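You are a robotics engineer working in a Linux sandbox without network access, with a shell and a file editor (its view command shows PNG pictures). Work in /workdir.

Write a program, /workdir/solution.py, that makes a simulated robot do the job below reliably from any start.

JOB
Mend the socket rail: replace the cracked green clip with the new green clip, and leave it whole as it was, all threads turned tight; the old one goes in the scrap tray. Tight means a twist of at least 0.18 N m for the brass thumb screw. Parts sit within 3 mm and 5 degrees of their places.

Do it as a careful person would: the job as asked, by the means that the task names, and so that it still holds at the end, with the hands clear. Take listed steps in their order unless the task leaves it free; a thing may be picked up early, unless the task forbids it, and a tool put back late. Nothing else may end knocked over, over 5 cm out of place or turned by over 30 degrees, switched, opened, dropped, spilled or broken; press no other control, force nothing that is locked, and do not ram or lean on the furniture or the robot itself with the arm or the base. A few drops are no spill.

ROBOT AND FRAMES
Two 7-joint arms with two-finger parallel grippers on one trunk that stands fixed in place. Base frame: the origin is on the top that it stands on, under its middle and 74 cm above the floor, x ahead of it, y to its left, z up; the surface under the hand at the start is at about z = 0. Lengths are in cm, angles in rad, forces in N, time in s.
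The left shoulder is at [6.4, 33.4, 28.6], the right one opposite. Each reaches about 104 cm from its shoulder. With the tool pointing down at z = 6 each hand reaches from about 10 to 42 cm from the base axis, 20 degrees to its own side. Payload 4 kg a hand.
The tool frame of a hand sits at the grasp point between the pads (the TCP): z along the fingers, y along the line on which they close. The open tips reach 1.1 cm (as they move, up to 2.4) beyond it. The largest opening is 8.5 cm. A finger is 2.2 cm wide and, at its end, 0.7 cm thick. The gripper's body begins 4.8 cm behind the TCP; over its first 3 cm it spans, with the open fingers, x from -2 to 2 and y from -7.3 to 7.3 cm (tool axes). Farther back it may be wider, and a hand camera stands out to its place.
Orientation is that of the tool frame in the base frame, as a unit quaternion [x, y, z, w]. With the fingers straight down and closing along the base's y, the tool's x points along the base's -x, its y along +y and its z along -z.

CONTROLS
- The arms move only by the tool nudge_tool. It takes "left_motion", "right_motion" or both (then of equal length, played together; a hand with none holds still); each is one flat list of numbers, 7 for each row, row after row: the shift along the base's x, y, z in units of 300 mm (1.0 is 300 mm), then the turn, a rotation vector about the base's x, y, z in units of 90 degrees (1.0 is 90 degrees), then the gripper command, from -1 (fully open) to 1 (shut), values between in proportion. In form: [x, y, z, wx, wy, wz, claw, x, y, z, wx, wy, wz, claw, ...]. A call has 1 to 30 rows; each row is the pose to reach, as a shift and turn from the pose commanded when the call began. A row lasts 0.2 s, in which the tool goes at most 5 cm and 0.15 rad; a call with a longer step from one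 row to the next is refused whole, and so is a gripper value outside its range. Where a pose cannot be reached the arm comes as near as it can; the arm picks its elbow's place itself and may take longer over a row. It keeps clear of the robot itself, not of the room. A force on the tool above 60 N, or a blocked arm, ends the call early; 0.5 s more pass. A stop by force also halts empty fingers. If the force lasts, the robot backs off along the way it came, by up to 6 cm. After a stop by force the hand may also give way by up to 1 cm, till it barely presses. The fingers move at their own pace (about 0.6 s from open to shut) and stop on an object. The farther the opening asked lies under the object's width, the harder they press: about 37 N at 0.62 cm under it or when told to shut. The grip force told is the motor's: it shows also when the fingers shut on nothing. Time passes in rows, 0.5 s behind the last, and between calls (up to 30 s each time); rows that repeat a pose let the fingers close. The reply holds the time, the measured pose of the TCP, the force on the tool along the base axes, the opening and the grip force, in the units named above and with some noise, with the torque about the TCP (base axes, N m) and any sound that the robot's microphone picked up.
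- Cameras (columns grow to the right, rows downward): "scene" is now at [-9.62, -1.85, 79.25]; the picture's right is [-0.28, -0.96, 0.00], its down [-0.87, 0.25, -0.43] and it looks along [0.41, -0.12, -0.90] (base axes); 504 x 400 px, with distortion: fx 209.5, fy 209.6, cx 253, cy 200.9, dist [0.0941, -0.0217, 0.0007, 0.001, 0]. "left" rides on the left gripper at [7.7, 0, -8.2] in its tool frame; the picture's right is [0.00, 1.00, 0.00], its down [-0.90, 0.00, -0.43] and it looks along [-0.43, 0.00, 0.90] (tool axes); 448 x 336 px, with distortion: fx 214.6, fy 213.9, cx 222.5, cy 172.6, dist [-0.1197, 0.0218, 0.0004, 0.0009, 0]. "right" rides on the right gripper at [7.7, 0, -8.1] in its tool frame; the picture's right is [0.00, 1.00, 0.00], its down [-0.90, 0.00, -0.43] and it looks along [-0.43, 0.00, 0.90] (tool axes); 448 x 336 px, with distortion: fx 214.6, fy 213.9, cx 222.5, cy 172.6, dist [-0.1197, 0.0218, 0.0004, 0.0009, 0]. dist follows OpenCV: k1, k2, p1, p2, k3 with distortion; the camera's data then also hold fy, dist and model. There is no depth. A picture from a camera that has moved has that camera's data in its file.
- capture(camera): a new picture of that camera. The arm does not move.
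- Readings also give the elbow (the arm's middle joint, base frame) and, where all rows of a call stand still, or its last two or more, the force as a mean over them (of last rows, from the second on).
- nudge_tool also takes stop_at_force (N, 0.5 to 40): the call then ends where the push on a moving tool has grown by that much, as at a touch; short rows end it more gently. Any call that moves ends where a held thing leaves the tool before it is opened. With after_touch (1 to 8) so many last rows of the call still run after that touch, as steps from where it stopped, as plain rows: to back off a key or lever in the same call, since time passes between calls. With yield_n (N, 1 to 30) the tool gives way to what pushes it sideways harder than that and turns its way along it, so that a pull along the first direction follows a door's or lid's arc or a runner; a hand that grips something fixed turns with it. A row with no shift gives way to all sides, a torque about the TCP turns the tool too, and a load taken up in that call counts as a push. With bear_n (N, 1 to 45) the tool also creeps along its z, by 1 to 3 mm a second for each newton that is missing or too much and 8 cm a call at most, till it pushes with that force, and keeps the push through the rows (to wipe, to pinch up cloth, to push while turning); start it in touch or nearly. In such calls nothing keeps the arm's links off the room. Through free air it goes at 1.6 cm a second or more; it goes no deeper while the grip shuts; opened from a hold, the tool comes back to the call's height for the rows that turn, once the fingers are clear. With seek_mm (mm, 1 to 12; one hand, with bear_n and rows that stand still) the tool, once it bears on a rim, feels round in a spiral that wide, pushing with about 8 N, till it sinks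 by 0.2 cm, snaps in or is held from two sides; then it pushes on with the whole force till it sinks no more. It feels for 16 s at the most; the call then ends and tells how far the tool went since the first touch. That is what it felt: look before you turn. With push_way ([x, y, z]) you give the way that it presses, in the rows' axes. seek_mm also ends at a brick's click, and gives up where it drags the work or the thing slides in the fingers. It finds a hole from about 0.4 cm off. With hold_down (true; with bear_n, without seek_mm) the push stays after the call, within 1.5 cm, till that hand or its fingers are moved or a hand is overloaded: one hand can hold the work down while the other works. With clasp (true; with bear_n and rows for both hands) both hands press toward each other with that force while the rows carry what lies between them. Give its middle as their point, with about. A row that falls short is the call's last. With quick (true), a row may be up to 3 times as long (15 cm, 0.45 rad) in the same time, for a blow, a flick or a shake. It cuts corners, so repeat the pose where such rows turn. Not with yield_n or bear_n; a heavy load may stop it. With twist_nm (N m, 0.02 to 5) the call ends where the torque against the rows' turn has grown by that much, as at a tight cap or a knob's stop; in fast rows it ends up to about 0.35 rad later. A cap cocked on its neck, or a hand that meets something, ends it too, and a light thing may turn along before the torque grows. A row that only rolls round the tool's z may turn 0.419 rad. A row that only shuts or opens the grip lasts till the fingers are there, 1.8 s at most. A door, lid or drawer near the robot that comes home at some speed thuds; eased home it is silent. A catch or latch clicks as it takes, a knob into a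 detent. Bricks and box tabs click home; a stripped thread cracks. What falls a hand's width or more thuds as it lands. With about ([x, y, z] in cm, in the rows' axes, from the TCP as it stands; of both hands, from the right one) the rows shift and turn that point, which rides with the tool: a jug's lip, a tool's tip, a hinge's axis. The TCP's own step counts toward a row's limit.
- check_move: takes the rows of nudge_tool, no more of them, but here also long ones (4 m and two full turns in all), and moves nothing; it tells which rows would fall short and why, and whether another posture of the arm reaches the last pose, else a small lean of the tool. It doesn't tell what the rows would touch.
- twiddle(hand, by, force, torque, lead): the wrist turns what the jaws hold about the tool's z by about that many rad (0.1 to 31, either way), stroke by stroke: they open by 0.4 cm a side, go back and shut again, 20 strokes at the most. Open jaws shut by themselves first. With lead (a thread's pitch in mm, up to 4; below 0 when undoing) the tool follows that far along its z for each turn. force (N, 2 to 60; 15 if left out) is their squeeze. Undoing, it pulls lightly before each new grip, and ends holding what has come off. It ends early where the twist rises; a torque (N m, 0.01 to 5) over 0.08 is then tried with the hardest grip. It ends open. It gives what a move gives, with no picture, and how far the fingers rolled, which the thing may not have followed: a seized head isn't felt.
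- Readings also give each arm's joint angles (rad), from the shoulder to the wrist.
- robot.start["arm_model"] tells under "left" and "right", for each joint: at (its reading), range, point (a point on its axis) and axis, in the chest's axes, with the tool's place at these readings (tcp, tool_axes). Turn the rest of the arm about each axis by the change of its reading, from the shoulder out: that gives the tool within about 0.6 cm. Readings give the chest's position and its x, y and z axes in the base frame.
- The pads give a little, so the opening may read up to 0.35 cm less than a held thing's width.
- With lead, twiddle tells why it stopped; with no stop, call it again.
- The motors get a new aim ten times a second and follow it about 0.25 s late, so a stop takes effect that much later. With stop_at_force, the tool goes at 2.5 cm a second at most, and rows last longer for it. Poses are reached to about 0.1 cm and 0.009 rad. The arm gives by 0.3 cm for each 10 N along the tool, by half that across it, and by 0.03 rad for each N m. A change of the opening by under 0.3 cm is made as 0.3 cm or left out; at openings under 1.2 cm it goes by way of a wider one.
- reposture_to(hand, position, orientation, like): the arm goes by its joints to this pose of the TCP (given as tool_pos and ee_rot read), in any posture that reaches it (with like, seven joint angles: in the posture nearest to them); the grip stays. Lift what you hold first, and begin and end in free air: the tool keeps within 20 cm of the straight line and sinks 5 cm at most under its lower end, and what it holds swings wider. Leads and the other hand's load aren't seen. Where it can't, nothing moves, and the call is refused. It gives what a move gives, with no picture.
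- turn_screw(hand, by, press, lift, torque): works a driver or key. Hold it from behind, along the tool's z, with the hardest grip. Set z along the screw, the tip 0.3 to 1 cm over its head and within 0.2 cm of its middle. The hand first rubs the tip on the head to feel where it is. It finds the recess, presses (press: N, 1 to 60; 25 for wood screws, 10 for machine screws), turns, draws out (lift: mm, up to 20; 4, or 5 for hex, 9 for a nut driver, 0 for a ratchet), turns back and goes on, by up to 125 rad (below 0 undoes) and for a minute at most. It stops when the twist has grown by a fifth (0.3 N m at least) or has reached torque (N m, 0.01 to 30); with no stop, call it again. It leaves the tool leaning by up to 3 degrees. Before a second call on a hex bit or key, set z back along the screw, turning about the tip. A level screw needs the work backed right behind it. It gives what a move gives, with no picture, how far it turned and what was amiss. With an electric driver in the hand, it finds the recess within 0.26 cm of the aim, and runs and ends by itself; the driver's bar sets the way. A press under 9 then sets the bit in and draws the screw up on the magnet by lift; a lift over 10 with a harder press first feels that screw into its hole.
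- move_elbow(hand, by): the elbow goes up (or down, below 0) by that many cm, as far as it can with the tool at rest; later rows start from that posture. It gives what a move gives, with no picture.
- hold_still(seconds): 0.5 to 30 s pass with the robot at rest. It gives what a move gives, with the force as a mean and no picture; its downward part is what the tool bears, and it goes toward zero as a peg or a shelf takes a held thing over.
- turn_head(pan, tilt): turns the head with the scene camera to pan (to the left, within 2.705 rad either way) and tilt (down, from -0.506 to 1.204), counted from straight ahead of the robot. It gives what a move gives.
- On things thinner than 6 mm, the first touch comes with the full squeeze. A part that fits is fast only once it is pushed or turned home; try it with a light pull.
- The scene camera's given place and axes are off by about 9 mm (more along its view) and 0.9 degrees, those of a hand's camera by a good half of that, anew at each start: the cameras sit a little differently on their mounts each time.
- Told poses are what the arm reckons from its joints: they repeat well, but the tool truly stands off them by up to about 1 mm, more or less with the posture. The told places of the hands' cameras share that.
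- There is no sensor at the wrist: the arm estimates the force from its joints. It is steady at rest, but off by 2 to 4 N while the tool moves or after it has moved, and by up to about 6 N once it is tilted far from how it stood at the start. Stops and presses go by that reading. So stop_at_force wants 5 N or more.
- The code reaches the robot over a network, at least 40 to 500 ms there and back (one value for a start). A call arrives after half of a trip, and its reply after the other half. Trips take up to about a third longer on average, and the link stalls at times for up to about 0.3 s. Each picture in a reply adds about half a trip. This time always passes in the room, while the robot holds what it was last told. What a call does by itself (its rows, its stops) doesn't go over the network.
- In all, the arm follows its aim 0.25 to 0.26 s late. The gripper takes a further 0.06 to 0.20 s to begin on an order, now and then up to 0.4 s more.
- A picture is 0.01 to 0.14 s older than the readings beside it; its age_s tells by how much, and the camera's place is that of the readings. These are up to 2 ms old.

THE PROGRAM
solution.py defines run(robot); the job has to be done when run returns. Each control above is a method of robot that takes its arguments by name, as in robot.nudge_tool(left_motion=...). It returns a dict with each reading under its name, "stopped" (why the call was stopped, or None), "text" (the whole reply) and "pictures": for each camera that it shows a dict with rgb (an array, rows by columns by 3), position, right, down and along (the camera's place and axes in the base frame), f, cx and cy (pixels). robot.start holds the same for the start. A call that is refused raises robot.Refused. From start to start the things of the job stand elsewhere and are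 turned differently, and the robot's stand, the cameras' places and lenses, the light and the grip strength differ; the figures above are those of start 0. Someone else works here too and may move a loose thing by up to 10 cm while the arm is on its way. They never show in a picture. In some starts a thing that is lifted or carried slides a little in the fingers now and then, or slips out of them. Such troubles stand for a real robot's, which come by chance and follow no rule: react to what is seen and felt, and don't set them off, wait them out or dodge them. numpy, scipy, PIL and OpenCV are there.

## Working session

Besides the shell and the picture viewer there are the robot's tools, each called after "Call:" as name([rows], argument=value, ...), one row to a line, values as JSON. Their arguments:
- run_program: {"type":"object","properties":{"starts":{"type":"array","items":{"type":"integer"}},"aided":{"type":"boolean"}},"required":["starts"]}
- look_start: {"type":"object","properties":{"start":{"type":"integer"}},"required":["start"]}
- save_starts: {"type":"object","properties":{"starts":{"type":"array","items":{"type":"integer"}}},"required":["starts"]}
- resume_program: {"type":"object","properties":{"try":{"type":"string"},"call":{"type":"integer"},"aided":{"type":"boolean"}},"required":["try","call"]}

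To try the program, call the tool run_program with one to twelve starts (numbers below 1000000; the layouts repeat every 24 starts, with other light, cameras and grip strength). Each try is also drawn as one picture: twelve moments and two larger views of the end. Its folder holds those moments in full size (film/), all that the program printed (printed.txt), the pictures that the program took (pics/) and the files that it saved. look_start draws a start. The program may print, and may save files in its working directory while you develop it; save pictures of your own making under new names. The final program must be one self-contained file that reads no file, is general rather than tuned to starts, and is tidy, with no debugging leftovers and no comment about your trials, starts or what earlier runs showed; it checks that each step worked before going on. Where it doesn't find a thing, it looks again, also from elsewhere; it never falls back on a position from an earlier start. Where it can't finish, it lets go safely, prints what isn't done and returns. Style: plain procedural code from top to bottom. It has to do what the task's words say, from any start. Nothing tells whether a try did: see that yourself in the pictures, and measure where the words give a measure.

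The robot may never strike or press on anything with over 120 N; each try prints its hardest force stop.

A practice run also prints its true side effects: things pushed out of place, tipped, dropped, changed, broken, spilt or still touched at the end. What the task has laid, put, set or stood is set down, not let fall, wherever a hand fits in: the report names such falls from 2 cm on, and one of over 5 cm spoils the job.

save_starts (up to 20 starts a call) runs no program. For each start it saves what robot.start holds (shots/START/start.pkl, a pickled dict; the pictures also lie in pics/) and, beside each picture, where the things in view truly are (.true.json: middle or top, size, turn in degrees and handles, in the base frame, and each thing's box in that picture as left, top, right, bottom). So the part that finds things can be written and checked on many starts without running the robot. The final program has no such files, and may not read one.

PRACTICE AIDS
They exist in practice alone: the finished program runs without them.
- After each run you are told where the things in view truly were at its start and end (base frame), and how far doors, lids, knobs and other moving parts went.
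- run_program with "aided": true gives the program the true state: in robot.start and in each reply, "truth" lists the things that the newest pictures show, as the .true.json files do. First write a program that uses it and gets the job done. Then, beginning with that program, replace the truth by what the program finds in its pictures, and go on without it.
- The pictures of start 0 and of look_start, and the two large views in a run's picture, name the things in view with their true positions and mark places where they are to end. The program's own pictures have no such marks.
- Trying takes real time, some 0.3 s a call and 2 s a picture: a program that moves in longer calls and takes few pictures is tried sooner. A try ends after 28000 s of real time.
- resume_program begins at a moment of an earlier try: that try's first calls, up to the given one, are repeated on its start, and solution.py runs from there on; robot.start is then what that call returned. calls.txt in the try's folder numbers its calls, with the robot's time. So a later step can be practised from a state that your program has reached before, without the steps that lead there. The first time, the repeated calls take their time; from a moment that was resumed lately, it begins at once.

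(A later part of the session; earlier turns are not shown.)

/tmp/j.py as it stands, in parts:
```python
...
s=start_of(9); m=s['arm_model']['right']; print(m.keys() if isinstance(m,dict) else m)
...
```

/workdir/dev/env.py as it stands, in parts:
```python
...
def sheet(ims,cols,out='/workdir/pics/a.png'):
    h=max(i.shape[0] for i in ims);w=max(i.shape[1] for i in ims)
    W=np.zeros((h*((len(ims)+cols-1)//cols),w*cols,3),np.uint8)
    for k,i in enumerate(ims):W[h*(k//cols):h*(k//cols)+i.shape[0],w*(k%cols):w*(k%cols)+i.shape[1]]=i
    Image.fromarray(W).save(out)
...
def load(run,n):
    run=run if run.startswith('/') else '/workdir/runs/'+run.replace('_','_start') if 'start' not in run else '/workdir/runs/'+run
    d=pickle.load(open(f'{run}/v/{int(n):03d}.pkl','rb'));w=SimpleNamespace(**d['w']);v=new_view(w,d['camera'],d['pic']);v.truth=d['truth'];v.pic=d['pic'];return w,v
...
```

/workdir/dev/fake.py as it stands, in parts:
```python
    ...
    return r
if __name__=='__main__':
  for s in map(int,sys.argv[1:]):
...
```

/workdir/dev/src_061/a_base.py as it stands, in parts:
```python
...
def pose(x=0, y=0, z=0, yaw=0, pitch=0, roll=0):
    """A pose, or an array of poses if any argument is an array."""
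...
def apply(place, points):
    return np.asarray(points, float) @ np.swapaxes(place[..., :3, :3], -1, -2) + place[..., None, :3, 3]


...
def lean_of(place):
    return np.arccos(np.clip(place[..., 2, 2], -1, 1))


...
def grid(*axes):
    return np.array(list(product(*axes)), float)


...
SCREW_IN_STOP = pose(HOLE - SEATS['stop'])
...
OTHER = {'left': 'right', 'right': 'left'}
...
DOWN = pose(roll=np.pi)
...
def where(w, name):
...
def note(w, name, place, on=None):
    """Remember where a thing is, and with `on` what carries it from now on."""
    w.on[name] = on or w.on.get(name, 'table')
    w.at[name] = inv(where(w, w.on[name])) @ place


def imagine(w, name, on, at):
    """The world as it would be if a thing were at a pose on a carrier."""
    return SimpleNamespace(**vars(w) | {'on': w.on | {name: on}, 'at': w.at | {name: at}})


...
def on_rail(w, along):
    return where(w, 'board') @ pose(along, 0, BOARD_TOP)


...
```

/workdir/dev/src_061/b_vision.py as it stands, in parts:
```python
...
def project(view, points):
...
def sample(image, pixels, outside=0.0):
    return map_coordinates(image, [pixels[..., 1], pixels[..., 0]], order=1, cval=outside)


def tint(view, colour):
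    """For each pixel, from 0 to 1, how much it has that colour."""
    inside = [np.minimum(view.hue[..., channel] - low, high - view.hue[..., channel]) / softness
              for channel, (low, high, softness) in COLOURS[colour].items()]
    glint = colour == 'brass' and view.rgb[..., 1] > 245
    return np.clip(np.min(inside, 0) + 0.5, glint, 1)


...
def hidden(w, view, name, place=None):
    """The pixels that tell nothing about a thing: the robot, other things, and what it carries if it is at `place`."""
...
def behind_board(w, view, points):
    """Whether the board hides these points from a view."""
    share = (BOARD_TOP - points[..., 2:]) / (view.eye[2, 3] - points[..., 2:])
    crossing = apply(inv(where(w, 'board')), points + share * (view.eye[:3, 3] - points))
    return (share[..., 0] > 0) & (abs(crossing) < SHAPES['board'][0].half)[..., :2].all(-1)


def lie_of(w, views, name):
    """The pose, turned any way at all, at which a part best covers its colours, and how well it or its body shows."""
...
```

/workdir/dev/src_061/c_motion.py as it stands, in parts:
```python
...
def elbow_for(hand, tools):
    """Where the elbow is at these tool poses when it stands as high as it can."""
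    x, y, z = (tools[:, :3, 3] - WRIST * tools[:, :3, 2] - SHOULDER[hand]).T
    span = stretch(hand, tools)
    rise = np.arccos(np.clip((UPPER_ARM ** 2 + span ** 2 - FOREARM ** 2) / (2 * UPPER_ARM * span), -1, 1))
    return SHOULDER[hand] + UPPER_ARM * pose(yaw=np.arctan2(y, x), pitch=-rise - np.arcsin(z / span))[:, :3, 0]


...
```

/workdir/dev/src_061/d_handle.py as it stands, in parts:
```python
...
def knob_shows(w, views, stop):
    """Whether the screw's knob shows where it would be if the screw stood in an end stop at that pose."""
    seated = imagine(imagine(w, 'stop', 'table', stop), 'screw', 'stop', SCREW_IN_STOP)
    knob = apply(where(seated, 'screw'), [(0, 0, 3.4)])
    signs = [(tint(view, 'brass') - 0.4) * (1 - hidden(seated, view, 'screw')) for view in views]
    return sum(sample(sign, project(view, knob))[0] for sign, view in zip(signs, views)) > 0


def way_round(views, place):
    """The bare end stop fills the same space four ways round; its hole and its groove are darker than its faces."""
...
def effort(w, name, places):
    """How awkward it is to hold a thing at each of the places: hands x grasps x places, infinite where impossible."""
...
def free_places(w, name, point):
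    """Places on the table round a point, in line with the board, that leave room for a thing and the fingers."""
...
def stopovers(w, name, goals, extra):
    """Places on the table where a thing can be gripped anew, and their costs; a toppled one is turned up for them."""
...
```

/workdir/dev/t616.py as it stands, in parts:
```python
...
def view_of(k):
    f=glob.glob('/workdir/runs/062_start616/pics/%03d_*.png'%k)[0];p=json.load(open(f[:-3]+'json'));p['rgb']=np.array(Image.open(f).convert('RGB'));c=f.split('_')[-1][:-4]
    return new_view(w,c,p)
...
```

View /workdir/pics/a.png

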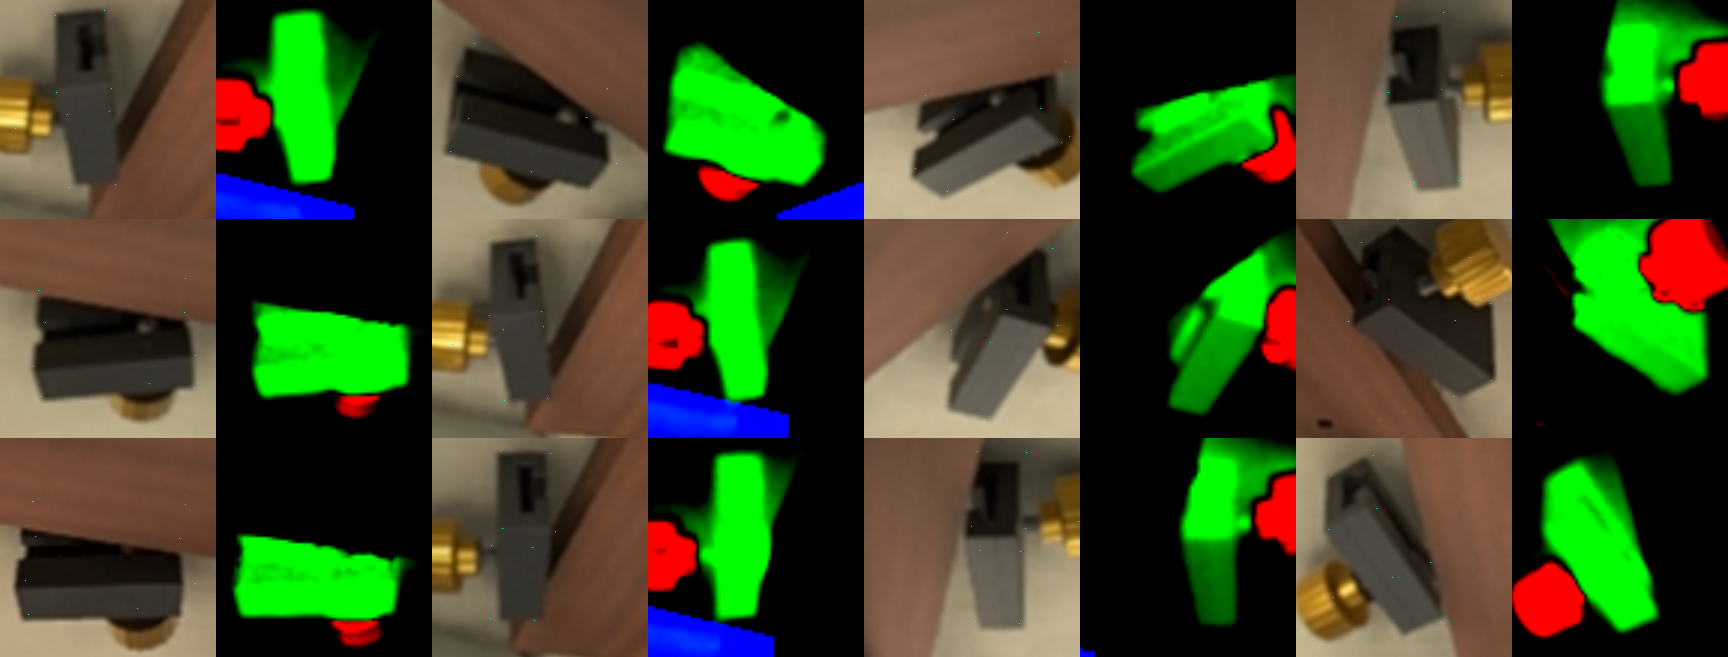

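```bash
cd /workdir && ls -d runs/0{59,60}_* && for r in 060_start4 060_start594 059_start572 059_start589; do [ -f runs/$r/log.txt ] || continue; echo == $r; sed -n '/STEP undo/,/STEP set the end/p;/STEP tighten/,/STEP check/p' runs/$r/log.txt | grep -E '#' | grep -E 'twid|wind|take/set|draw|push|screw_in' | sed -E 's/^ *[0-9.]+ +//; s/ sw.*STOP/ STOP/; s/ sw.*//' | cut -c1-110; done | head -120
```

```text
runs/059_start572
runs/059_start586
runs/059_start592
runs/059_start594
runs/059_start595
runs/060_start4
runs/060_start586
runs/060_start592
runs/060_start594
== 060_start4
#39 nudge l take/set_jaws [23.81, -25.35, 6.47] f [-2.2, -0.2, -0.2] w 2.62 31.9
#41 twidd l unscrew/twiddle [23.74, -25.38, 6.5] f [1.1, -0.9, -0.8] w 3.87 0.1
#42 nudge l twiddle/wind_wrist [23.73, -25.37, 6.52] f [1.0, -1.5, -0.8] w 3.87 0.0
#43 nudge l twiddle/wind_wrist [23.72, -25.38, 6.52] f [0.8, -1.5, -0.8] w 3.87 0.1
#44 twidd l unscrew/twiddle [23.7, -25.4, 6.71] f [0.5, -0.4, -1.0] w 3.87 0.0
#45 nudge l twiddle/wind_wrist [23.74, -25.4, 6.69] f [0.2, -0.8, -0.6] w 3.87 0.1
#46 nudge l twiddle/wind_wrist [23.66, -25.37, 6.73] f [0.4, -1.0, -0.7] w 3.87 0.0
#47 twidd l unscrew/twiddle [23.75, -25.4, 7.04] f [0.2, -1.4, -0.7] w 3.84 0.1
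#48 nudge l twiddle/wind_wrist [23.74, -25.41, 7.06] f [0.2, -1.6, -1.0] w 3.84 0.1
#49 nudge l twiddle/wind_wrist [23.77, -25.42, 7.0] f [0.5, -2.5, -0.4] w 3.84 0.1
#50 move_ l wind_wrist/raise_elbow [23.75, -25.38, 7.03] f [0.5, -1.5, -0.8] w 3.84 0.0
#51 twidd l unscrew/twiddle [23.72, -25.34, 7.61] f [0.0, -1.3, -1.0] w 2.56 38.5 STOP it has come off its thr
#52 nudge l undo_screw/push_screw [25.88, -27.46, 7.58] f [0.1, -0.8, -0.8] w 2.56 38.8
#53 nudge l undo_screw/push_screw [25.83, -27.46, 7.24] f [0.8, -1.6, 0.1] w 2.56 38.8
#54 nudge l withdraw/set_jaws [25.82, -27.46, 7.22] f [0.7, -1.5, 0.6] w 3.9 0.0
#55 nudge l leave_screw/withdraw [25.87, -27.36, 13.28] f [0.0, -1.3, -1.8] w 3.9 0.0
#56 nudge l leave_screw/wind_wrist [25.86, -27.36, 13.26] f [0.9, -2.2, -0.1] w 3.9 0.0
#57 nudge l leave_screw/wind_wrist [25.87, -27.39, 13.21] f [0.0, -2.0, -0.7] w 3.9 0.0
#592 nudge l take/set_jaws [28.22, -28.57, 7.09] f [1.6, -2.2, -1.1] w 2.62 38.3
#595 nudge l tighten_screw/push_screw [24.06, -25.0, 7.4] f [0.9, -1.8, -1.1] w 2.62 37.5
#596 nudge l tighten_screw/push_screw [23.95, -25.04, 7.0] f [-2.2, -0.8, -0.4] w 2.59 36.2
#597 nudge l tighten_screw/screw_in [24.02, -25.07, 6.97] f [-0.4, -1.1, 0.9] w 2.59 36.4
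#598 twidd l screw_in/twiddle [23.98, -25.12, 6.93] f [1.3, -2.3, -1.4] w 3.84 0.0
#599 nudge l draw_board_back/set_jaws [23.98, -25.12, 6.94] f [1.3, -2.1, -1.3] w 2.56 38.4
#601 nudge l screw_in/draw_board_back [23.92, -25.15, 6.97] f [3.6, 3.1, 0.3] w 2.56 38.5
#602 nudge l draw_board_back/set_jaws [23.93, -25.13, 6.96] f [1.4, -2.1, -1.4] w 3.9 0.1
#603 nudge l twiddle/wind_wrist [23.71, -25.38, 6.96] f [1.0, -1.5, -1.9] w 3.9 0.1
#604 nudge l twiddle/wind_wrist [23.84, -25.17, 6.95] f [1.9, -2.4, -2.8] w 3.9 0.0
#605 twidd l screw_in/twiddle [23.93, -25.13, 6.72] f [1.7, -1.2, -1.7] w 3.84 0.0
#606 nudge l twiddle/wind_wrist [24.01, -25.12, 6.8] f [0.4, -1.4, -1.2] w 3.84 0.1
#607 nudge l twiddle/wind_wrist [23.86, -25.12, 6.68] f [0.1, -0.8, -1.9] w 3.84 0.1
#608 twidd l screw_in/twiddle [23.83, -25.17, 6.5] f [1.7, -1.7, -2.2] w 3.84 0.2
#609 nudge l twiddle/wind_wrist [23.82, -25.12, 6.45] f [1.6, -1.1, -1.2] w 3.81 0.1
#610 nudge l twiddle/wind_wrist [23.83, -25.21, 6.6] f [1.7, -1.6, -1.4] w 3.84 0.0
#611 twidd l screw_in/twiddle [23.88, -25.2, 6.5] f [1.5, -0.5, -1.5] w 3.81 0.1 STOP the twist at the wrist r
#612 nudge l twiddle/wind_wrist [23.9, -25.19, 6.47] f [1.9, -2.4, -0.7] w 3.81 0.1
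#613 twidd l screw_in/twiddle [23.85, -25.14, 6.49] f [2.0, -1.2, -1.7] w 3.9 0.0 STOP the twist at the wrist 
#614 nudge l twiddle/wind_wrist [23.85, -25.17, 6.5] f [1.2, -2.0, -1.7] w 3.9 0.0
#615 twidd l screw_in/twiddle [23.93, -25.17, 6.47] f [1.5, -0.9, -0.9] w 3.81 0.2 STOP the twist at the wrist
#616 nudge l withdraw/set_jaws [23.93, -25.17, 6.47] f [1.5, -0.9, -0.9] w 3.81 0.0
#617 nudge l leave_screw/withdraw [23.88, -25.11, 12.51] f [1.3, -1.8, -2.3] w 3.81 0.1
#618 nudge l leave_screw/wind_wrist [23.89, -25.16, 12.45] f [1.2, -1.1, -1.3] w 3.81 0.0
== 060_start594
#49 nudge r take/set_jaws [21.53, 17.54, 6.4] f [2.2, 0.3, 1.9] w 2.61 29.0
#51 twidd r unscrew/twiddle [21.32, 17.42, 6.42] f [-0.6, 0.7, 0.8] w 3.89 0.1
#52 nudge r twiddle/wind_wrist [21.32, 17.4, 6.44] f [-0.9, 0.2, 0.3] w 3.89 0.0
#53 nudge r twiddle/wind_wrist [21.28, 17.39, 6.41] f [0.4, -0.1, 0.3] w 3.89 0.0
#54 move_ r wind_wrist/raise_elbow [21.35, 17.44, 6.44] f [-0.2, -0.7, 0.1] w 3.89 0.1
#55 twidd r unscrew/twiddle [21.46, 17.4, 6.62] f [-0.6, -0.2, 0.3] w 3.83 0.0
#56 nudge r twiddle/wind_wrist [21.46, 17.42, 6.61] f [-0.3, 0.9, 1.9] w 3.83 0.0
#57 nudge r twiddle/wind_wrist [21.48, 17.42, 6.68] f [-0.9, 0.5, 1.1] w 3.89 0.1
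#58 twidd r unscrew/twiddle [21.44, 17.42, 6.9] f [0.4, -1.1, -0.3] w 3.8 0.1
#59 nudge r twiddle/wind_wrist [21.42, 17.37, 6.91] f [1.3, 0.5, 1.3] w 3.8 0.0
#60 nudge r twiddle/wind_wrist [21.46, 17.5, 6.94] f [0.4, 0.2, 0.8] w 3.8 0.0
#61 twidd r unscrew/twiddle [21.42, 17.43, 7.17] f [-1.2, -0.4, 1.3] w 3.83 0.0
#65 nudge r undo_screw/push_screw [20.03, 14.8, 7.69] f [1.0, -0.5, 1.2] w 2.57 28.9
#66 nudge r undo_screw/push_screw [20.02, 14.78, 7.28] f [0.3, 0.2, 2.2] w 2.57 28.7
#67 nudge r withdraw/set_jaws [20.02, 14.77, 7.27] f [0.1, 0.0, 1.8] w 3.96 0.1
#68 nudge r leave_screw/withdraw [19.99, 14.78, 13.29] f [0.6, 0.7, -0.7] w 3.96 0.0
#69 nudge r leave_screw/wind_wrist [19.98, 14.74, 13.33] f [0.0, 0.3, 0.5] w 3.96 0.1
#683 nudge r take/set_jaws [18.85, 13.03, 7.14] f [-0.2, 0.8, 1.0] w 2.61 35.6
#686 nudge r tighten_screw/push_screw [21.4, 17.49, 7.38] f [0.7, -0.4, 0.8] w 2.61 34.6
#687 nudge r tighten_screw/push_screw [21.39, 17.53, 7.04] f [1.3, 1.7, 1.1] w 2.61 34.9
#688 nudge r tighten_screw/screw_in [21.48, 17.43, 7.0] f [2.4, -1.1, 3.2] w 2.61 35.7
#689 twidd r screw_in/twiddle [21.22, 17.46, 6.94] f [0.1, -0.4, -0.6] w 3.89 0.0
#690 nudge r twiddle/wind_wrist [21.2, 17.45, 6.9] f [0.1, 0.2, 0.1] w 3.89 0.0
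#691 nudge r twiddle/wind_wrist [21.22, 17.46, 6.94] f [1.1, 0.9, 0.5] w 3.83 0.0
#692 move_ r wind_wrist/raise_elbow [21.21, 17.47, 6.96] f [0.3, 0.5, 0.5] w 3.83 0.1
#693 twidd r screw_in/twiddle [21.28, 17.44, 6.85] f [-0.8, 0.2, 0.7] w 3.89 0.1
#694 nudge r twiddle/wind_wrist [21.23, 17.47, 6.81] f [0.4, 0.0, 0.4] w 3.89 0.1
#695 nudge r twiddle/wind_wrist [21.3, 17.43, 6.87] f [0.3, 1.0, 0.7] w 3.89 0.2
#696 move_ r wind_wrist/raise_elbow [21.3, 17.41, 6.87] f [0.4, 1.1, 0.3] w 3.89 0.1
#697 twidd r screw_in/twiddle [21.37, 17.4, 6.77] f [-0.8, 1.3, 0.2] w 3.83 0.0
#698 nudge r twiddle/wind_wrist [21.33, 17.35, 6.75] f [-0.4, 0.3, 0.7] w 3.83 0.0
#699 nudge r twiddle/wind_wrist [21.37, 17.45, 6.8] f [0.0, 0.6, 0.7] w 3.83 0.0
#700 move_ r wind_wrist/raise_elbow [21.36, 17.43, 6.76] f [0.0, 1.0, 0.2] w 3.83 0.2
#701 twidd r screw_in/twiddle [21.32, 17.4, 6.71] f [-0.2, 1.2, -0.2] w 3.83 0.1 STOP the twist at the wrist r
#702 nudge r twiddle/wind_wrist [21.35, 17.4, 6.7] f [-0.1, 0.4, 0.8] w 3.83 0.1
#703 twidd r screw_in/twiddle [21.26, 17.4, 6.72] f [-0.2, -0.8, 1.0] w 3.83 0.0 STOP the twist at the wrist r
#704 nudge r withdraw/set_jaws [21.26, 17.41, 6.72] f [-0.1, -0.8, 1.0] w 3.83 0.0
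#705 nudge r leave_screw/withdraw [21.24, 17.4, 12.71] f [-0.7, -0.3, -0.2] w 3.83 0.1
#706 nudge r leave_screw/wind_wrist [21.22, 17.44, 12.69] f [0.1, 0.1, 2.2] w 3.83 0.1
== 059_start572
#44 nudge r take/set_jaws [29.84, -37.48, 6.42] f [-0.2, -1.3, 1.5] w 2.61 30.2
#46 twidd r unscrew/twiddle [29.73, -37.39, 6.48] f [1.0, -0.3, 0.2] w 3.87 0.0
#47 nudge r twiddle/wind_wrist [29.7, -37.38, 6.48] f [0.4, -0.7, -0.4] w 3.87 0.0
#48 nudge r twiddle/wind_wrist [29.77, -37.42, 6.45] f [-0.4, -0.2, -0.5] w 3.87 0.1
#49 twidd r unscrew/twiddle [29.71, -37.41, 6.6] f [-0.3, -0.8, -0.3] w 3.87 0.0
#50 nudge r twiddle/wind_wrist [29.72, -37.39, 6.58] f [0.2, -0.3, -1.0] w 3.87 0.1
#51 nudge r twiddle/wind_wrist [29.73, -37.41, 6.64] f [-0.6, -0.8, -0.3] w 3.87 0.1
#52 twidd r unscrew/twiddle [29.72, -37.42, 6.85] f [0.9, -0.5, -0.7] w 3.84 0.1
#53 nudge r twiddle/wind_wrist [29.78, -37.4, 6.86] f [0.1, -0.2, -0.9] w 3.81 0.1
#54 nudge r twiddle/wind_wrist [29.68, -37.44, 6.86] f [0.4, -1.5, -1.0] w 3.81 0.1
#55 twidd r unscrew/twiddle [29.75, -37.48, 7.46] f [-0.4, -0.3, -1.7] w 2.52 38.2 STOP it has come off its th
#56 nudge r undo_screw/push_screw [32.05, -39.41, 7.42] f [-0.6, 0.2, 0.1] w 2.52 37.7
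#57 nudge r undo_screw/push_screw [32.04, -39.41, 7.1] f [-0.7, 0.0, -0.6] w 2.52 38.0
#58 nudge r withdraw/set_jaws [32.04, -39.42, 7.11] f [-0.7, -0.1, 0.1] w 3.93 0.0
#59 nudge r leave_screw/withdraw [32.03, -39.44, 13.09] f [0.6, -0.3, -1.4] w 3.93 0.1
#60 nudge r leave_screw/wind_wrist [32.02, -39.46, 13.14] f [0.0, -0.7, -0.7] w 3.93 0.1
#61 nudge r leave_screw/wind_wrist [32.05, -39.4, 13.1] f [0.2, -1.0, -1.3] w 3.93 0.0
#62 move_ r wind_wrist/raise_elbow [32.03, -39.41, 13.07] f [-0.2, -0.7, -1.1] w 3.93 0.0
#264 nudge r take/set_jaws [33.72, -40.88, 7.02] f [0.0, -0.9, 1.0] w 2.61 37.3
#267 nudge r tighten_screw/push_screw [29.62, -37.54, 7.28] f [1.7, 0.0, -1.5] w 2.61 36.9
#268 nudge r tighten_screw/push_screw [29.62, -37.47, 7.01] f [0.4, -3.6, -0.7] w 2.52 36.2
#269 nudge r tighten_screw/screw_in [29.61, -37.52, 6.91] f [0.8, -1.4, 2.6] w 2.52 35.6
#270 twidd r screw_in/twiddle [29.62, -37.49, 6.83] f [0.4, -1.4, -0.1] w 3.81 0.1
#271 nudge r twiddle/wind_wrist [29.62, -37.47, 6.85] f [0.3, -0.5, -1.3] w 3.81 0.0
#272 nudge r twiddle/wind_wrist [29.62, -37.48, 6.8] f [0.0, -1.0, 0.3] w 3.81 0.0
#273 twidd r screw_in/twiddle [29.62, -37.57, 6.67] f [-0.1, -0.7, 0.4] w 3.87 0.1
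#274 nudge r twiddle/wind_wrist [29.59, -37.57, 6.68] f [0.6, -2.0, -1.7] w 3.87 0.0
#275 nudge r twiddle/wind_wrist [29.64, -37.6, 6.68] f [-0.5, 0.0, -2.0] w 3.87 0.0
#276 twidd r screw_in/twiddle [29.56, -37.56, 6.53] f [-0.1, -0.8, -0.4] w 3.81 0.0
#277 nudge r twiddle/wind_wrist [29.59, -37.57, 6.53] f [0.0, -1.8, -0.1] w 3.81 0.1
#278 nudge r twiddle/wind_wrist [29.51, -37.58, 6.54] f [0.3, -0.5, -0.8] w 3.81 0.1
#279 twidd r screw_in/twiddle [29.61, -37.6, 6.48] f [0.5, -0.6, -1.0] w 3.81 0.1 STOP the twist at the wrist 
#280 nudge r twiddle/wind_wrist [29.66, -37.6, 6.47] f [-0.7, -0.7, -0.3] w 3.81 0.0
#281 nudge r twiddle/wind_wrist [29.55, -37.61, 6.52] f [-0.3, -0.6, -0.9] w 3.81 0.0
#282 twidd r screw_in/twiddle [29.58, -37.6, 6.5] f [-0.2, -1.6, -0.6] w 3.81 0.0 STOP the twist at the wrist 
#283 nudge r withdraw/set_jaws [29.58, -37.6, 6.5] f [-0.4, -1.6, -0.6] w 3.81 0.0
```

```bash
cd /workdir; nproc; grep -l 'LIE v[0-9]* stop' runs/*/log.txt | while read f; do d=$(dirname $f); echo -n "$(basename $d):$(grep -c 'LIE v[0-9]* stop' $f):$(ls $d/v 2>/dev/null| wc -l) "; done; echo; ls dev | tr '\n' ' '; grep -l way_round dev/*.py
```

```text
2
037_start119:2:12 038_start119:3:33 040_start500:3:56 047_start115:1:91 052_start2:9:128 052_start5:7:144 052_start9:4:32 053_start1:2:49 053_start14:4:168 053_start20:4:112 053_start9:4:129 054_start1:1:54 054_start11:1:52 054_start14:1:54 054_start18:1:55 054_start7:1:54 055_start0:8:92 055_start13:2:45 055_start2:11:108 055_start3:2:26 055_start6:8:113 055_start9:15:139 056_start13:4:31 056_start14:7:79 056_start5:7:78 056_start9:9:80 060_start592:3:185 064_start616:3:32 
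ba.py ba2.py bd.py bigerr.py cal9.pkl close.py coarse.pkl col.py dist.py e1.py e2.py e3.py e4.py e5.py ed.py env.py fake.py feas.py finger.pkl gl.py hole.py inhand.pkl inhand.py layouts.pkl lg.sh lib.py lie.py lie2.py liecmp.py m1.py m2.py m3.py own.py pp.py raw.py reach.py rec.py reg.py reg2.py reg3.py sc2.py scr.py sheet.py show.py sock.py sock2.py solution_039.py solution_043.py solution_048.py solution_050.py solution_057.py solution_061.py spin.py src_024 src_029 src_038 src_050 src_055 src_057 src_061 t1.py t2.py t3.py t4.py t5.py t616.py top.py trims.pkl unused.py v0.py v1.py v2.py v3.py v4.py v5.py vs.py vv.py why.py x11.py x11b.py x616.py xdrop.py xdrop_steps.py xfrom.py xlean.py xscrew.py z.py dev/lie2.py
dev/solution_057.py
dev/solution_061.py
dev/t616.py
dev/xscrew.py
```

```bash
cd /workdir && cat > dev/mkset.py <<'EOF'
exec(open('/workdir/dev/env.py').read())
import re,os
items=[]
for f in sorted(glob.glob('/workdir/runs/0[5-9]*/log.txt')):
    items+=[(os.path.dirname(f),int(n)) for n in re.findall(r'LIE v(\d+) stop',open(f).read())]
out=[]
for run,n in items[int(sys.argv[1])::2]:
    w,v=load(run,n);vs=[load(run,k)[1] for k in range(n-3,n+1)]
    tr={}
    for x in vs: tr.update(x.truth)
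    if 'end stop' not in tr: continue
    note(w,'stop',where(w,'stop'),'table');P,s=lie_of(w,vs,'stop')
    out.append(dict(run=run,n=n,P=P,s=s,stop=tr['end stop'],screw=tr.get('brass thumb screw')))
pickle.dump(out,open('/workdir/dev/stopset%s.pkl'%sys.argv[1],'wb'))
EOF
export OMP_NUM_THREADS=1; (python dev/mkset.py 0 & python dev/mkset.py 1; wait)
```

```text
(no output)
```

```bash
cd /workdir && cat > dev/evset.py <<'EOF'
exec(open('/workdir/dev/env.py').read())
D=sorted(sum([pickle.load(open(f'/workdir/dev/stopset{k}.pkl','rb')) for k in (0,1)],[]),key=lambda d:(d['run'],d['n']))
def knob_old(w,views,stop):
    seated = imagine(imagine(w, 'stop', 'table', stop), 'screw', 'stop', SCREW_IN_STOP)
    knob = apply(where(seated, 'screw'), [(0, 0, 3.4)])
    signs = [(tint(view, 'brass') - 0.4) * (1 - hidden(seated, view, 'screw')) for view in views]
    return np.array([sample(sign, project(view, knob))[0] for sign, view in zip(signs, views)])
for d in D:
    w,v=load(d['run'],d['n']);d['w']=w;d['vs']=[load(d['run'],k)[1] for k in range(d['n']-3,d['n']+1)];P=d['P']
    d['err']=norm(P[:3,3]+.8*P[:3,2]-d['stop']['centre'])
    d['gap']=norm(np.subtract(d['screw']['centre'],d['stop']['centre'])) if d['screw'] else 99
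    d['in']=d['gap']<2.45 and abs(d['screw']['tilt']-d['stop']['tilt'])<25
if __name__=='__main__' and len(sys.argv)>1:
  ims=[]
  for d in D:
    k=knob_old(d['w'],d['vs'],d['P']);Q=way_round(d['vs'],d['P'])
    if not d['in'] or k.sum()<1.3: print(d['run'][-11:],d['n'],'in' if d['in'] else 'OUT','err %.1f gap %.1f'%(d['err'],d['gap']),'tilt',d['stop']['tilt'],round(np.degrees(lean_of(d['P']))),round(np.degrees(lean_of(Q))),k.round(1))
    if not d['in'] and len(ims)<96:
        for x in d['vs']:
            c=project(x,np.array([d['stop']['centre']]))[0];ims.append(cv2.resize(cv2.getRectSubPix(((x.rgb/255)**.6*255).astype(np.uint8),(74,74),tuple(c)),(140,140),interpolation=cv2.INTER_CUBIC))
  print(len(D));sheet(ims,12)
EOF
python dev/evset.py 1
```

```text
/052_start2 24 OUT err 0.2 gap 6.4 tilt 0 180 0 [ 0.5 -0.4 -0.4 -0.4]
/052_start2 32 OUT err 0.2 gap 6.4 tilt 0 0 0 [-0.4 -0.4 -0.4  0. ]
/052_start2 62 OUT err 0.2 gap 23.3 tilt 180 0 180 [-0.4 -0.4 -0.4 -0.4]
/052_start2 74 OUT err 0.2 gap 23.3 tilt 180 0 180 [-0.4 -0.4 -0.4 -0.4]
/052_start2 83 OUT err 0.2 gap 23.4 tilt 180 0 180 [-0.4 -0.4 -0.4 -0.4]
/052_start2 90 OUT err 0.2 gap 8.6 tilt 90 90 90 [-0.4 -0.4 -0.4 -0.4]
/052_start2 97 OUT err 0.2 gap 10.0 tilt 0 0 0 [-0.4 -0.4 -0.4 -0.4]
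/052_start5 25 OUT err 0.1 gap 8.8 tilt 0 2 2 [-0.4 -0.4 -0.4 -0.4]
/052_start5 37 OUT err 0.1 gap 8.8 tilt 0 1 1 [-0.4 -0.4 -0.4 -0.4]
/052_start5 69 OUT err 0.1 gap 18.1 tilt 180 2 178 [-0.4 -0.4 -0.4 -0.4]
/052_start5 81 OUT err 0.1 gap 18.1 tilt 180 1 179 [-0.4 -0.4 -0.4 -0.4]
/052_start5 88 OUT err 0.1 gap 18.5 tilt 90 90 90 [-0.4 -0.4 -0.4 -0.4]
/052_start5 97 OUT err 0.1 gap 18.5 tilt 90 89 89 [-0.4 -0.4 -0.4 -0.4]
/052_start5 104 OUT err 0.1 gap 21.5 tilt 0 2 2 [-0.4 -0.4 -0.4 -0.4]
/052_start9 20 OUT err 0.5 gap 9.4 tilt 90 98 98 [-0.4 -0.4 -0.4 -0.4]
/052_start9 24 OUT err 0.5 gap 9.4 tilt 90 98 98 [-0.4 -0.4 -0.4 -0.4]
/052_start9 28 OUT err 0.4 gap 9.4 tilt 90 99 99 [-0.4 -0.4 -0.4 -0.4]
/052_start9 32 OUT err 0.4 gap 9.4 tilt 90 99 99 [-0.4 -0.4 -0.4 -0.4]
/053_start1 24 OUT err 0.1 gap 14.6 tilt 0 1 1 [-0.4 -0.4 -0.4 -0.4]
/053_start1 36 OUT err 0.2 gap 14.6 tilt 0 180 0 [-0.4 -0.4 -0.4 -0.4]
053_start14 25 OUT err 0.2 gap 6.1 tilt 0 0 0 [-0.4 -0.4 -0.4 -0.4]
053_start14 37 OUT err 0.1 gap 6.1 tilt 0 2 2 [-0.4 -0.4 -0.4 -0.4]
053_start14 133 OUT err 0.2 gap 5.8 tilt 0 1 1 [-0.4 -0.4 -0.4 -0.4]
053_start14 145 OUT err 0.1 gap 5.8 tilt 0 0 0 [-0.4 -0.4 -0.4 -0.4]
053_start20 24 OUT err 0.2 gap 18.2 tilt 0 179 1 [-0.4 -0.4 -0.4 -0.4]
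053_start20 36 OUT err 0.2 gap 18.2 tilt 0 2 2 [-0.4 -0.4 -0.4 -0.4]
053_start20 77 OUT err 0.2 gap 6.2 tilt 0 1 1 [-0.4 -0.4 -0.4 -0.4]
053_start20 89 OUT err 0.2 gap 6.2 tilt 0 0 0 [-0.4 -0.4 -0.4 -0.4]
/053_start9 25 OUT err 0.2 gap 13.1 tilt 0 1 1 [-0.4 -0.4 -0.4 -0.4]
/053_start9 37 OUT err 0.3 gap 13.1 tilt 0 0 0 [-0.4 -0.4 -0.4 -0.4]
/053_start9 78 OUT err 0.1 gap 9.2 tilt 0 0 0 [-0.4 -0.4 -0.4 -0.4]
/053_start9 90 OUT err 0.2 gap 9.2 tilt 0 2 2 [-0.4 -0.4 -0.4 -0.4]
/054_start1 24 OUT err 0.2 gap 14.9 tilt 0 0 0 [-0.4 -0.4 -0.4 -0.4]
054_start11 26 OUT err 0.1 gap 4.2 tilt 0 175 5 [-0.4 -0.4 -0.4  0.6]
054_start14 24 OUT err 0.2 gap 12.9 tilt 0 178 2 [-0.4 -0.4 -0.4 -0.4]
054_start18 25 OUT err 0.1 gap 10.9 tilt 0 178 2 [-0.4 -0.4 -0.4 -0.4]
/054_start7 24 OUT err 0.2 gap 13.0 tilt 0 179 1 [-0.4 -0.4 -0.4 -0.4]
055_start13 20 OUT err 0.4 gap 2.5 tilt 90 89 91 [-0.4  0.6  0.6  0.6]
055_start13 27 OUT err 0.2 gap 4.3 tilt 0 177 3 [-0.4 -0.4  0.6 -0.4]
/055_start2 29 in err 0.1 gap 1.6 tilt 90 94 86 [-0.4 -0.4  0.6  0.6]
/055_start2 62 in err 0.2 gap 1.7 tilt 90 95 85 [ 0.6 -0.4 -0.4  0.6]
/055_start6 26 OUT err 0.1 gap 9.0 tilt 0 0 0 [-0.4 -0.4 -0.4 -0.4]
/055_start6 77 in err 0.2 gap 1.7 tilt 90 94 86 [ 0.6 -0.4  0.6 -0.4]
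/055_start6 94 in err 0.4 gap 1.3 tilt 90 94 86 [ 0.6  0.6 -0.4 -0.4]
/055_start9 44 in err 0.3 gap 1.5 tilt 90 90 90 [ 0.6 -0.4 -0.4  0.6]
/055_start9 77 in err 0.1 gap 1.5 tilt 90 90 90 [ 0.6 -0.4 -0.4  0.6]
/055_start9 88 in err 0.2 gap 1.4 tilt 90 90 90 [ 0.6 -0.4 -0.4  0.6]
/055_start9 98 in err 0.3 gap 1.8 tilt 90 90 90 [ 0.6 -0.4 -0.4  0.6]
/055_start9 108 in err 0.2 gap 1.7 tilt 90 89 91 [-0.4  0.6 -0.4  0.6]
/055_start9 139 in err 0.3 gap 1.8 tilt 90 90 90 [ 0.6 -0.4 -0.4  0.6]
056_start13 19 in err 0.3 gap 1.9 tilt 90 92 88 [-0.4  0.6  0.6 -0.4]
056_start13 23 in err 0.4 gap 1.9 tilt 90 91 89 [-0.4  0.6  0.6 -0.4]
056_start13 27 in err 0.3 gap 1.9 tilt 90 93 87 [-0.4  0.6  0.6 -0.4]
056_start13 31 in err 0.2 gap 1.9 tilt 90 93 87 [-0.4  0.6  0.6 -0.4]
/056_start5 58 in err 0.1 gap 1.9 tilt 90 92 88 [ 0.6 -0.4 -0.4  0.6]
/056_start5 65 in err 0.1 gap 1.9 tilt 90 93 93 [-0.4  0.6  0.   0.6]
/056_start9 20 in err 0.3 gap 1.4 tilt 90 93 87 [ 0.6 -0.4 -0.4  0.6]
64_start616 13 in err 0.3 gap 1.7 tilt 90 89 91 [ 0.5  0.6 -0.4  0.6]
118
```

View /workdir/pics/a.png

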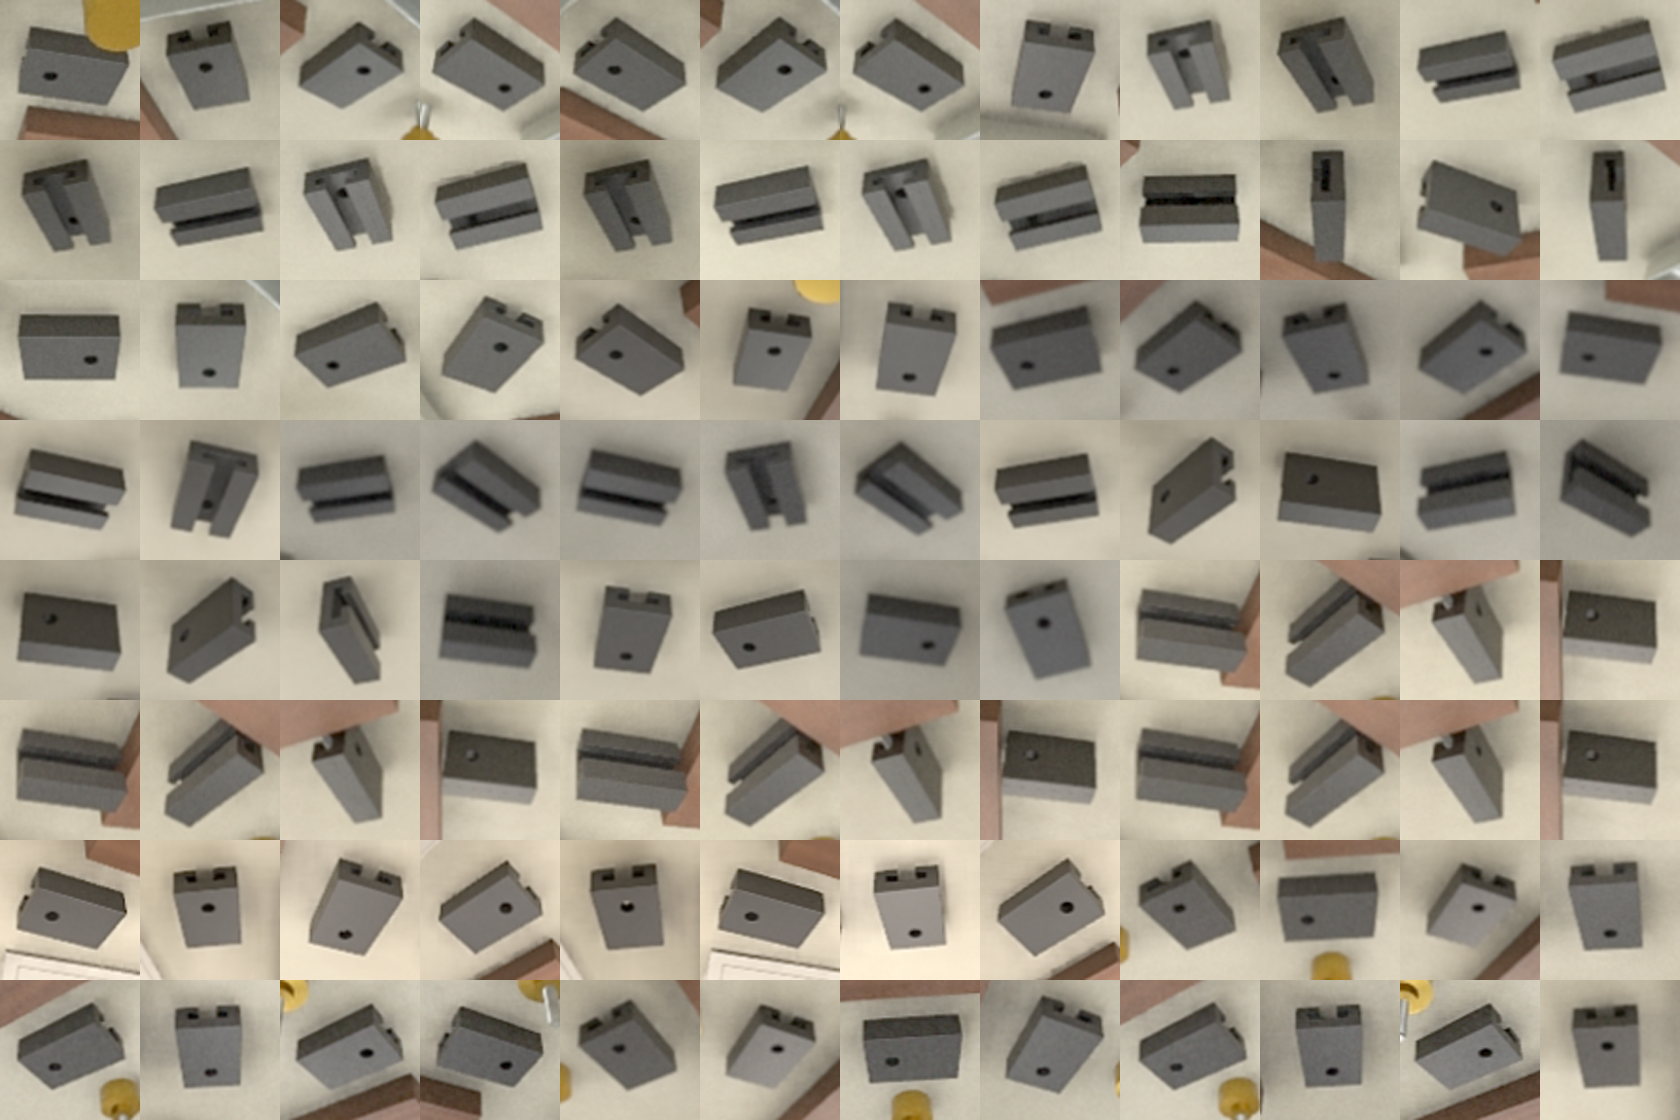

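```bash
cd /workdir && cat > dev/t616b.py <<'EOF'
exec(open('/workdir/dev/t616.py').read().split('ims=[]')[0])
def setup(ks):
    vs=[view_of(k) for k in ks];h=vs[-1].camera;T=vs[-1].eye@inv(cam)
    w.told=dict(w.told);w.told[h+'_tool_pos']=T[:3,3];w.told[h+'_ee_rot']=Rotation.from_matrix(T[:3,:3]).as_quat();w.told[h+'_elbow']=elbow_for(h,T[None])[0]
    o=OTHER[h];T=pose(8,68 if o=='left' else -68,16)@DOWN;w.told[o+'_tool_pos']=T[:3,3];w.told[o+'_ee_rot']=Rotation.from_matrix(T[:3,:3]).as_quat();w.told[o+'_elbow']=elbow_for(o,T[None])[0]
    return vs
if len(sys.argv)>1:
  vs=setup((89,92,96,100));R=np.random.default_rng(int(sys.argv[1]))
  for k in range(5):
    note(w,'stop',pose(*(np.array([26,28])+R.normal(size=2)*1.5)),'table')
    P,s=lie_of(w,vs,'stop');knob=apply(P@SCREW_IN_STOP,[(0,0,3.4)])
    print(P[:3,3].round(1),'x',P[:3,0].round(2),'z',P[:3,2].round(2),round(s,3),knob_shows(w,vs,P),[round(float(sample(tint(x,'brass'),project(x,knob))[0]),1) for x in vs],[round((inv(P)@x.eye)[2,3],1) for x in vs])
EOF
export OMP_NUM_THREADS=1; (python dev/t616b.py 0 & python dev/t616b.py 1; wait)
```

```text
{'end stop': ([28.5, 29.0, 1.7], 90, -111.0), 'brass thumb screw': ([26.9, 28.6, 1.5], 97, 85.0)}
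[29.1 28.4  1.6] x [-0.39 -0.92 -0.  ] z [-0.92  0.39  0.  ] 0.025 True [1.0, 0.0, 0.1, 1.0] [np.float64(0.2), np.float64(-13.4), np.float64(-11.7), np.float64(3.6)]
[29.1 28.4  1.6] x [-0.39 -0.92  0.  ] z [-0.92  0.39  0.  ] 0.025 True [1.0, 0.0, 0.1, 1.0] [np.float64(0.2), np.float64(-13.4), np.float64(-11.7), np.float64(3.6)]
[29.1 28.5  1.6] x [-0.38 -0.92  0.  ] z [-0.92  0.38  0.  ] 0.025 True [0.9, 0.0, 0.1, 1.0] [np.float64(0.1), np.float64(-13.5), np.float64(-11.6), np.float64(3.7)]
[29.1 28.5  1.6] x [-0.39 -0.92  0.  ] z [-0.92  0.39 -0.  ] 0.025 True [0.9, 0.0, 0.1, 1.0] [np.float64(0.2), np.float64(-13.5), np.float64(-11.7), np.float64(3.6)]
[29.1 28.5  1.6] x [-0.39 -0.92  0.  ] z [-0.92  0.39  0.  ] 0.025 True [0.9, 0.0, 0.1, 1.0] [np.float64(0.2), np.float64(-13.4), np.float64(-11.6), np.float64(3.6)]
{'end stop': ([28.5, 29.0, 1.7], 90, -111.0), 'brass thumb screw': ([26.9, 28.6, 1.5], 97, 85.0)}
[29.1 28.5  1.6] x [-0.39 -0.92  0.  ] z [-0.92  0.39 -0.01] 0.025 True [0.7, 0.0, 0.1, 1.0] [np.float64(0.1), np.float64(-13.5), np.float64(-11.8), np.float64(3.5)]
[29.1 28.4  1.6] x [-0.39 -0.92  0.  ] z [-0.92  0.39 -0.  ] 0.025 True [1.0, 0.0, 0.4, 1.0] [np.float64(0.2), np.float64(-13.5), np.float64(-11.7), np.float64(3.6)]
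[29.1 28.4  1.6] x [-0.39 -0.92  0.  ] z [-0.92  0.39  0.01] 0.025 True [1.0, 0.0, 0.1, 1.0] [np.float64(0.3), np.float64(-13.3), np.float64(-11.6), np.float64(3.6)]
[29.1 28.5  1.6] x [-0.39 -0.92 -0.01] z [-0.92  0.39 -0.  ] 0.025 True [0.8, 0.0, 0.0, 1.0] [np.float64(0.2), np.float64(-13.5), np.float64(-11.7), np.float64(3.6)]
[29.1 28.5  1.6] x [-0.4  -0.92 -0.  ] z [-0.92  0.4  -0.01] 0.025 True [0.6, 0.0, 0.0, 1.0] [np.float64(0.2), np.float64(-13.5), np.float64(-11.9), np.float64(3.3)]
```

```bash
cd /workdir && cat > dev/evknob.py <<'EOF'
exec(open('/workdir/dev/evset.py').read())
def signs(w,views,stop):
    seated = imagine(imagine(w, 'stop', 'table', stop), 'screw', 'stop', SCREW_IN_STOP)
    knob = apply(where(seated, 'screw'), grid((-0.5, 0.5), (-0.5, 0.5), (3.1, 3.7)))
    return np.array([(sample(tint(v,'brass'),project(v,knob)).mean(),1-sample(hidden(seated,v,'screw'),project(v,knob),1).mean(),(inv(stop)@v.eye)[2,3],behind_board(w,v,knob).mean()) for v in views])
for d in D: d['k']=signs(d['w'],d['vs'],d['P'])
for lim in (-99,-8,-6,-4,0):
    def m(d):
        k=d['k'];wt=k[:,1]*(k[:,2]>lim)*(1-k[:,3]);return round(float((k[:,0]*wt).sum()/max(wt.sum(),1e-6)),2)
    print(lim,'in',sorted(m(d) for d in D if d['in'] or d['gap']<2.6)[:10],'out',sorted(m(d) for d in D if d['gap']>=2.6)[-6:])
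K=np.vstack([d['k'] for d in D if d['in']]);K=K[K[:,2]<4];print(K[np.argsort(K[:,2])][:,[2,0]].round(1).tolist())
EOF
cat > dev/t616c.py <<'EOF'
exec(open('/workdir/dev/t616b.py').read())
vs=setup((104,107,111,122));P,s=lie_of(w,vs,'stop');note(w,'stop',way_round(vs,P),'table');note(w,'screw',where(w,'screw'),'table')
S,s=lie_of(w,vs,'screw');note(w,'screw',S);print('screw',S[:3,3],S[:3,2],s)
vs=setup((219,227,230,232));P,s=lie_of(w,vs,'stop');P=way_round(vs,P);note(w,'stop',P);print('stop',P.round(2),s)
places, distance = free_places(w, 'stop', on_rail(w, 17)[:3, 3])
G,c=stopovers(w,'stop',places,distance/8);E=effort(w,'stop',np.r_[[P],G]);print(len(G),np.isfinite(c).sum(),E.shape,np.isfinite(E[...,0]).sum(1),np.isfinite(E[...,1:]).any(2).sum(1),np.isfinite(E[...,:1]+E[...,1:]+c).sum())
pickle.dump(vars(w),open('/workdir/dev/w616.pkl','wb'))
EOF
export OMP_NUM_THREADS=1; (python dev/evknob.py > /tmp/o1 2>&1 & python dev/t616c.py; wait); cat /tmp/o1
```

```text
{'end stop': ([28.5, 29.0, 1.7], 90, -111.0), 'brass thumb screw': ([26.9, 28.6, 1.5], 97, 85.0)}
screw [28.18965296 27.15672465  3.12635007] [-0.66901536  0.57064144 -0.47622137] 0.03639305684783364
stop [[-1.   -0.02  0.04 27.  ]
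 [-0.02  1.    0.01 34.99]
 [-0.04  0.01 -1.    1.55]
 [ 0.    0.    0.    1.  ]] 0.0904002453187925
320 320 (2, 180, 321) [21 33] [23 17] 0
-99 in [0.54, 0.55, 0.55, 0.55, 0.57, 0.57, 0.59, 0.59, 0.59, 0.6] out [0.01, 0.02, 0.03, 0.09, 0.19, 0.19]
-8 in [0.89, 0.89, 0.89, 0.91, 0.91, 0.93, 0.93, 0.93, 0.93, 0.94] out [0.0, 0.0, 0.0, 0.01, 0.02, 0.03]
-6 in [0.89, 0.89, 0.89, 0.91, 0.93, 0.93, 0.94, 0.97, 0.97, 0.98] out [0.0, 0.0, 0.0, 0.01, 0.02, 0.03]
-4 in [0.89, 0.89, 0.91, 0.93, 0.94, 0.97, 0.97, 0.98, 0.98, 0.98] out [0.0, 0.0, 0.0, 0.01, 0.02, 0.03]
0 in [0.0, 0.0, 0.0, 0.79, 0.89, 0.93, 0.93, 0.94, 0.97, 0.98] out [0.0, 0.0, 0.0, 0.01, 0.02, 0.03]
[[-18.9, 0.0], [-17.8, 0.0], [-16.6, 0.0], [-16.5, 0.1], [-16.5, 0.2], [-16.2, 0.0], [-16.1, 0.0], [-15.8, 0.0], [-15.8, 0.0], [-15.7, 0.1], [-15.6, 0.0], [-15.4, 0.2], [-15.3, 0.2], [-15.3, 0.0], [-15.2, 0.0], [-15.1, 0.3], [-15.1, 0.3], [-15.0, 0.3], [-15.0, 0.1], [-15.0, 0.2], [-14.9, 0.2], [-14.9, 0.2], [-14.9, 0.1], [-14.8, 0.1], [-14.6, 0.2], [-14.6, 0.2], [-14.5, 0.2], [-14.5, 0.3], [-14.5, 0.0], [-14.4, 0.2], [-14.4, 0.1], [-14.4, 0.2], [-14.3, 0.1], [-14.3, 0.2], [-14.3, 0.2], [-14.2, 0.2], [-14.1, 0.1], [-14.1, 0.2], [-14.1, 0.2], [-14.1, 0.2], [-14.0, 0.3], [-13.9, 0.1], [-13.8, 0.3], [-13.8, 0.2], [-13.8, 0.2], [-13.2, 0.2], [-13.0, 0.1], [-12.7, 0.3], [-12.4, 0.2], [-12.1, 0.3], [-12.0, 0.3], [-12.0, 0.6], [-11.7, 0.5], [-11.5, 0.7], [-11.5, 0.7], [-11.4, 0.7], [-11.4, 0.3], [-11.1, 0.7], [-11.0, 0.7], [-10.5, 0.6], [-10.1, 0.4], [-9.9, 0.7], [-9.9, 0.7], [-9.7, 0.7], [-9.6, 0.7], [-8.9, 0.5], [-8.3, 1.0], [-8.1, 0.8], [-7.9, 0.7], [-7.8, 1.0], [-7.3, 0.9], [-7.3, 1.0], [-7.1, 0.8], [-7.1, 0.7], [-6.8, 0.9], [-6.4, 1.0], [-6.1, 0.9], [-5.9, 0.8], [-4.9, 0.8], [-4.2, 1.0], [-4.0, 1.0], [-3.7, 1.0], [-3.7, 1.0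], [-3.4, 1.0], [-3.1, 1.0], [-2.9, 1.0], [-2.8, 1.0], [-2.8, 1.0], [-2.2, 1.0], [-2.2, 0.8], [-2.1, 1.0], [-1.7, 1.0], [-1.7, 1.0], [-1.4, 1.0], [-1.4, 1.0], [-1.1, 1.0], [-1.0, 1.0], [-0.8, 1.0], [-0.7, 1.0], [-0.7, 1.0], [-0.5, 1.0], [-0.4, 1.0], [-0.4, 1.0], [-0.4, 1.0], [-0.1, 1.0], [0.0, 1.0], [0.1, 1.0], [0.1, 1.0], [0.2, 1.0], [0.2, 1.0], [0.4, 1.0], [0.7, 1.0], [1.0, 1.0], [1.5, 1.0], [1.5, 1.0], [1.8, 1.0], [1.9, 1.0], [2.0, 1.0], [2.0, 1.0], [2.0, 1.0], [2.4, 0.9], [2.6, 1.0], [2.7, 1.0], [2.7, 1.0], [3.1, 1.0], [3.5, 1.0], [3.6, 1.0]]
```

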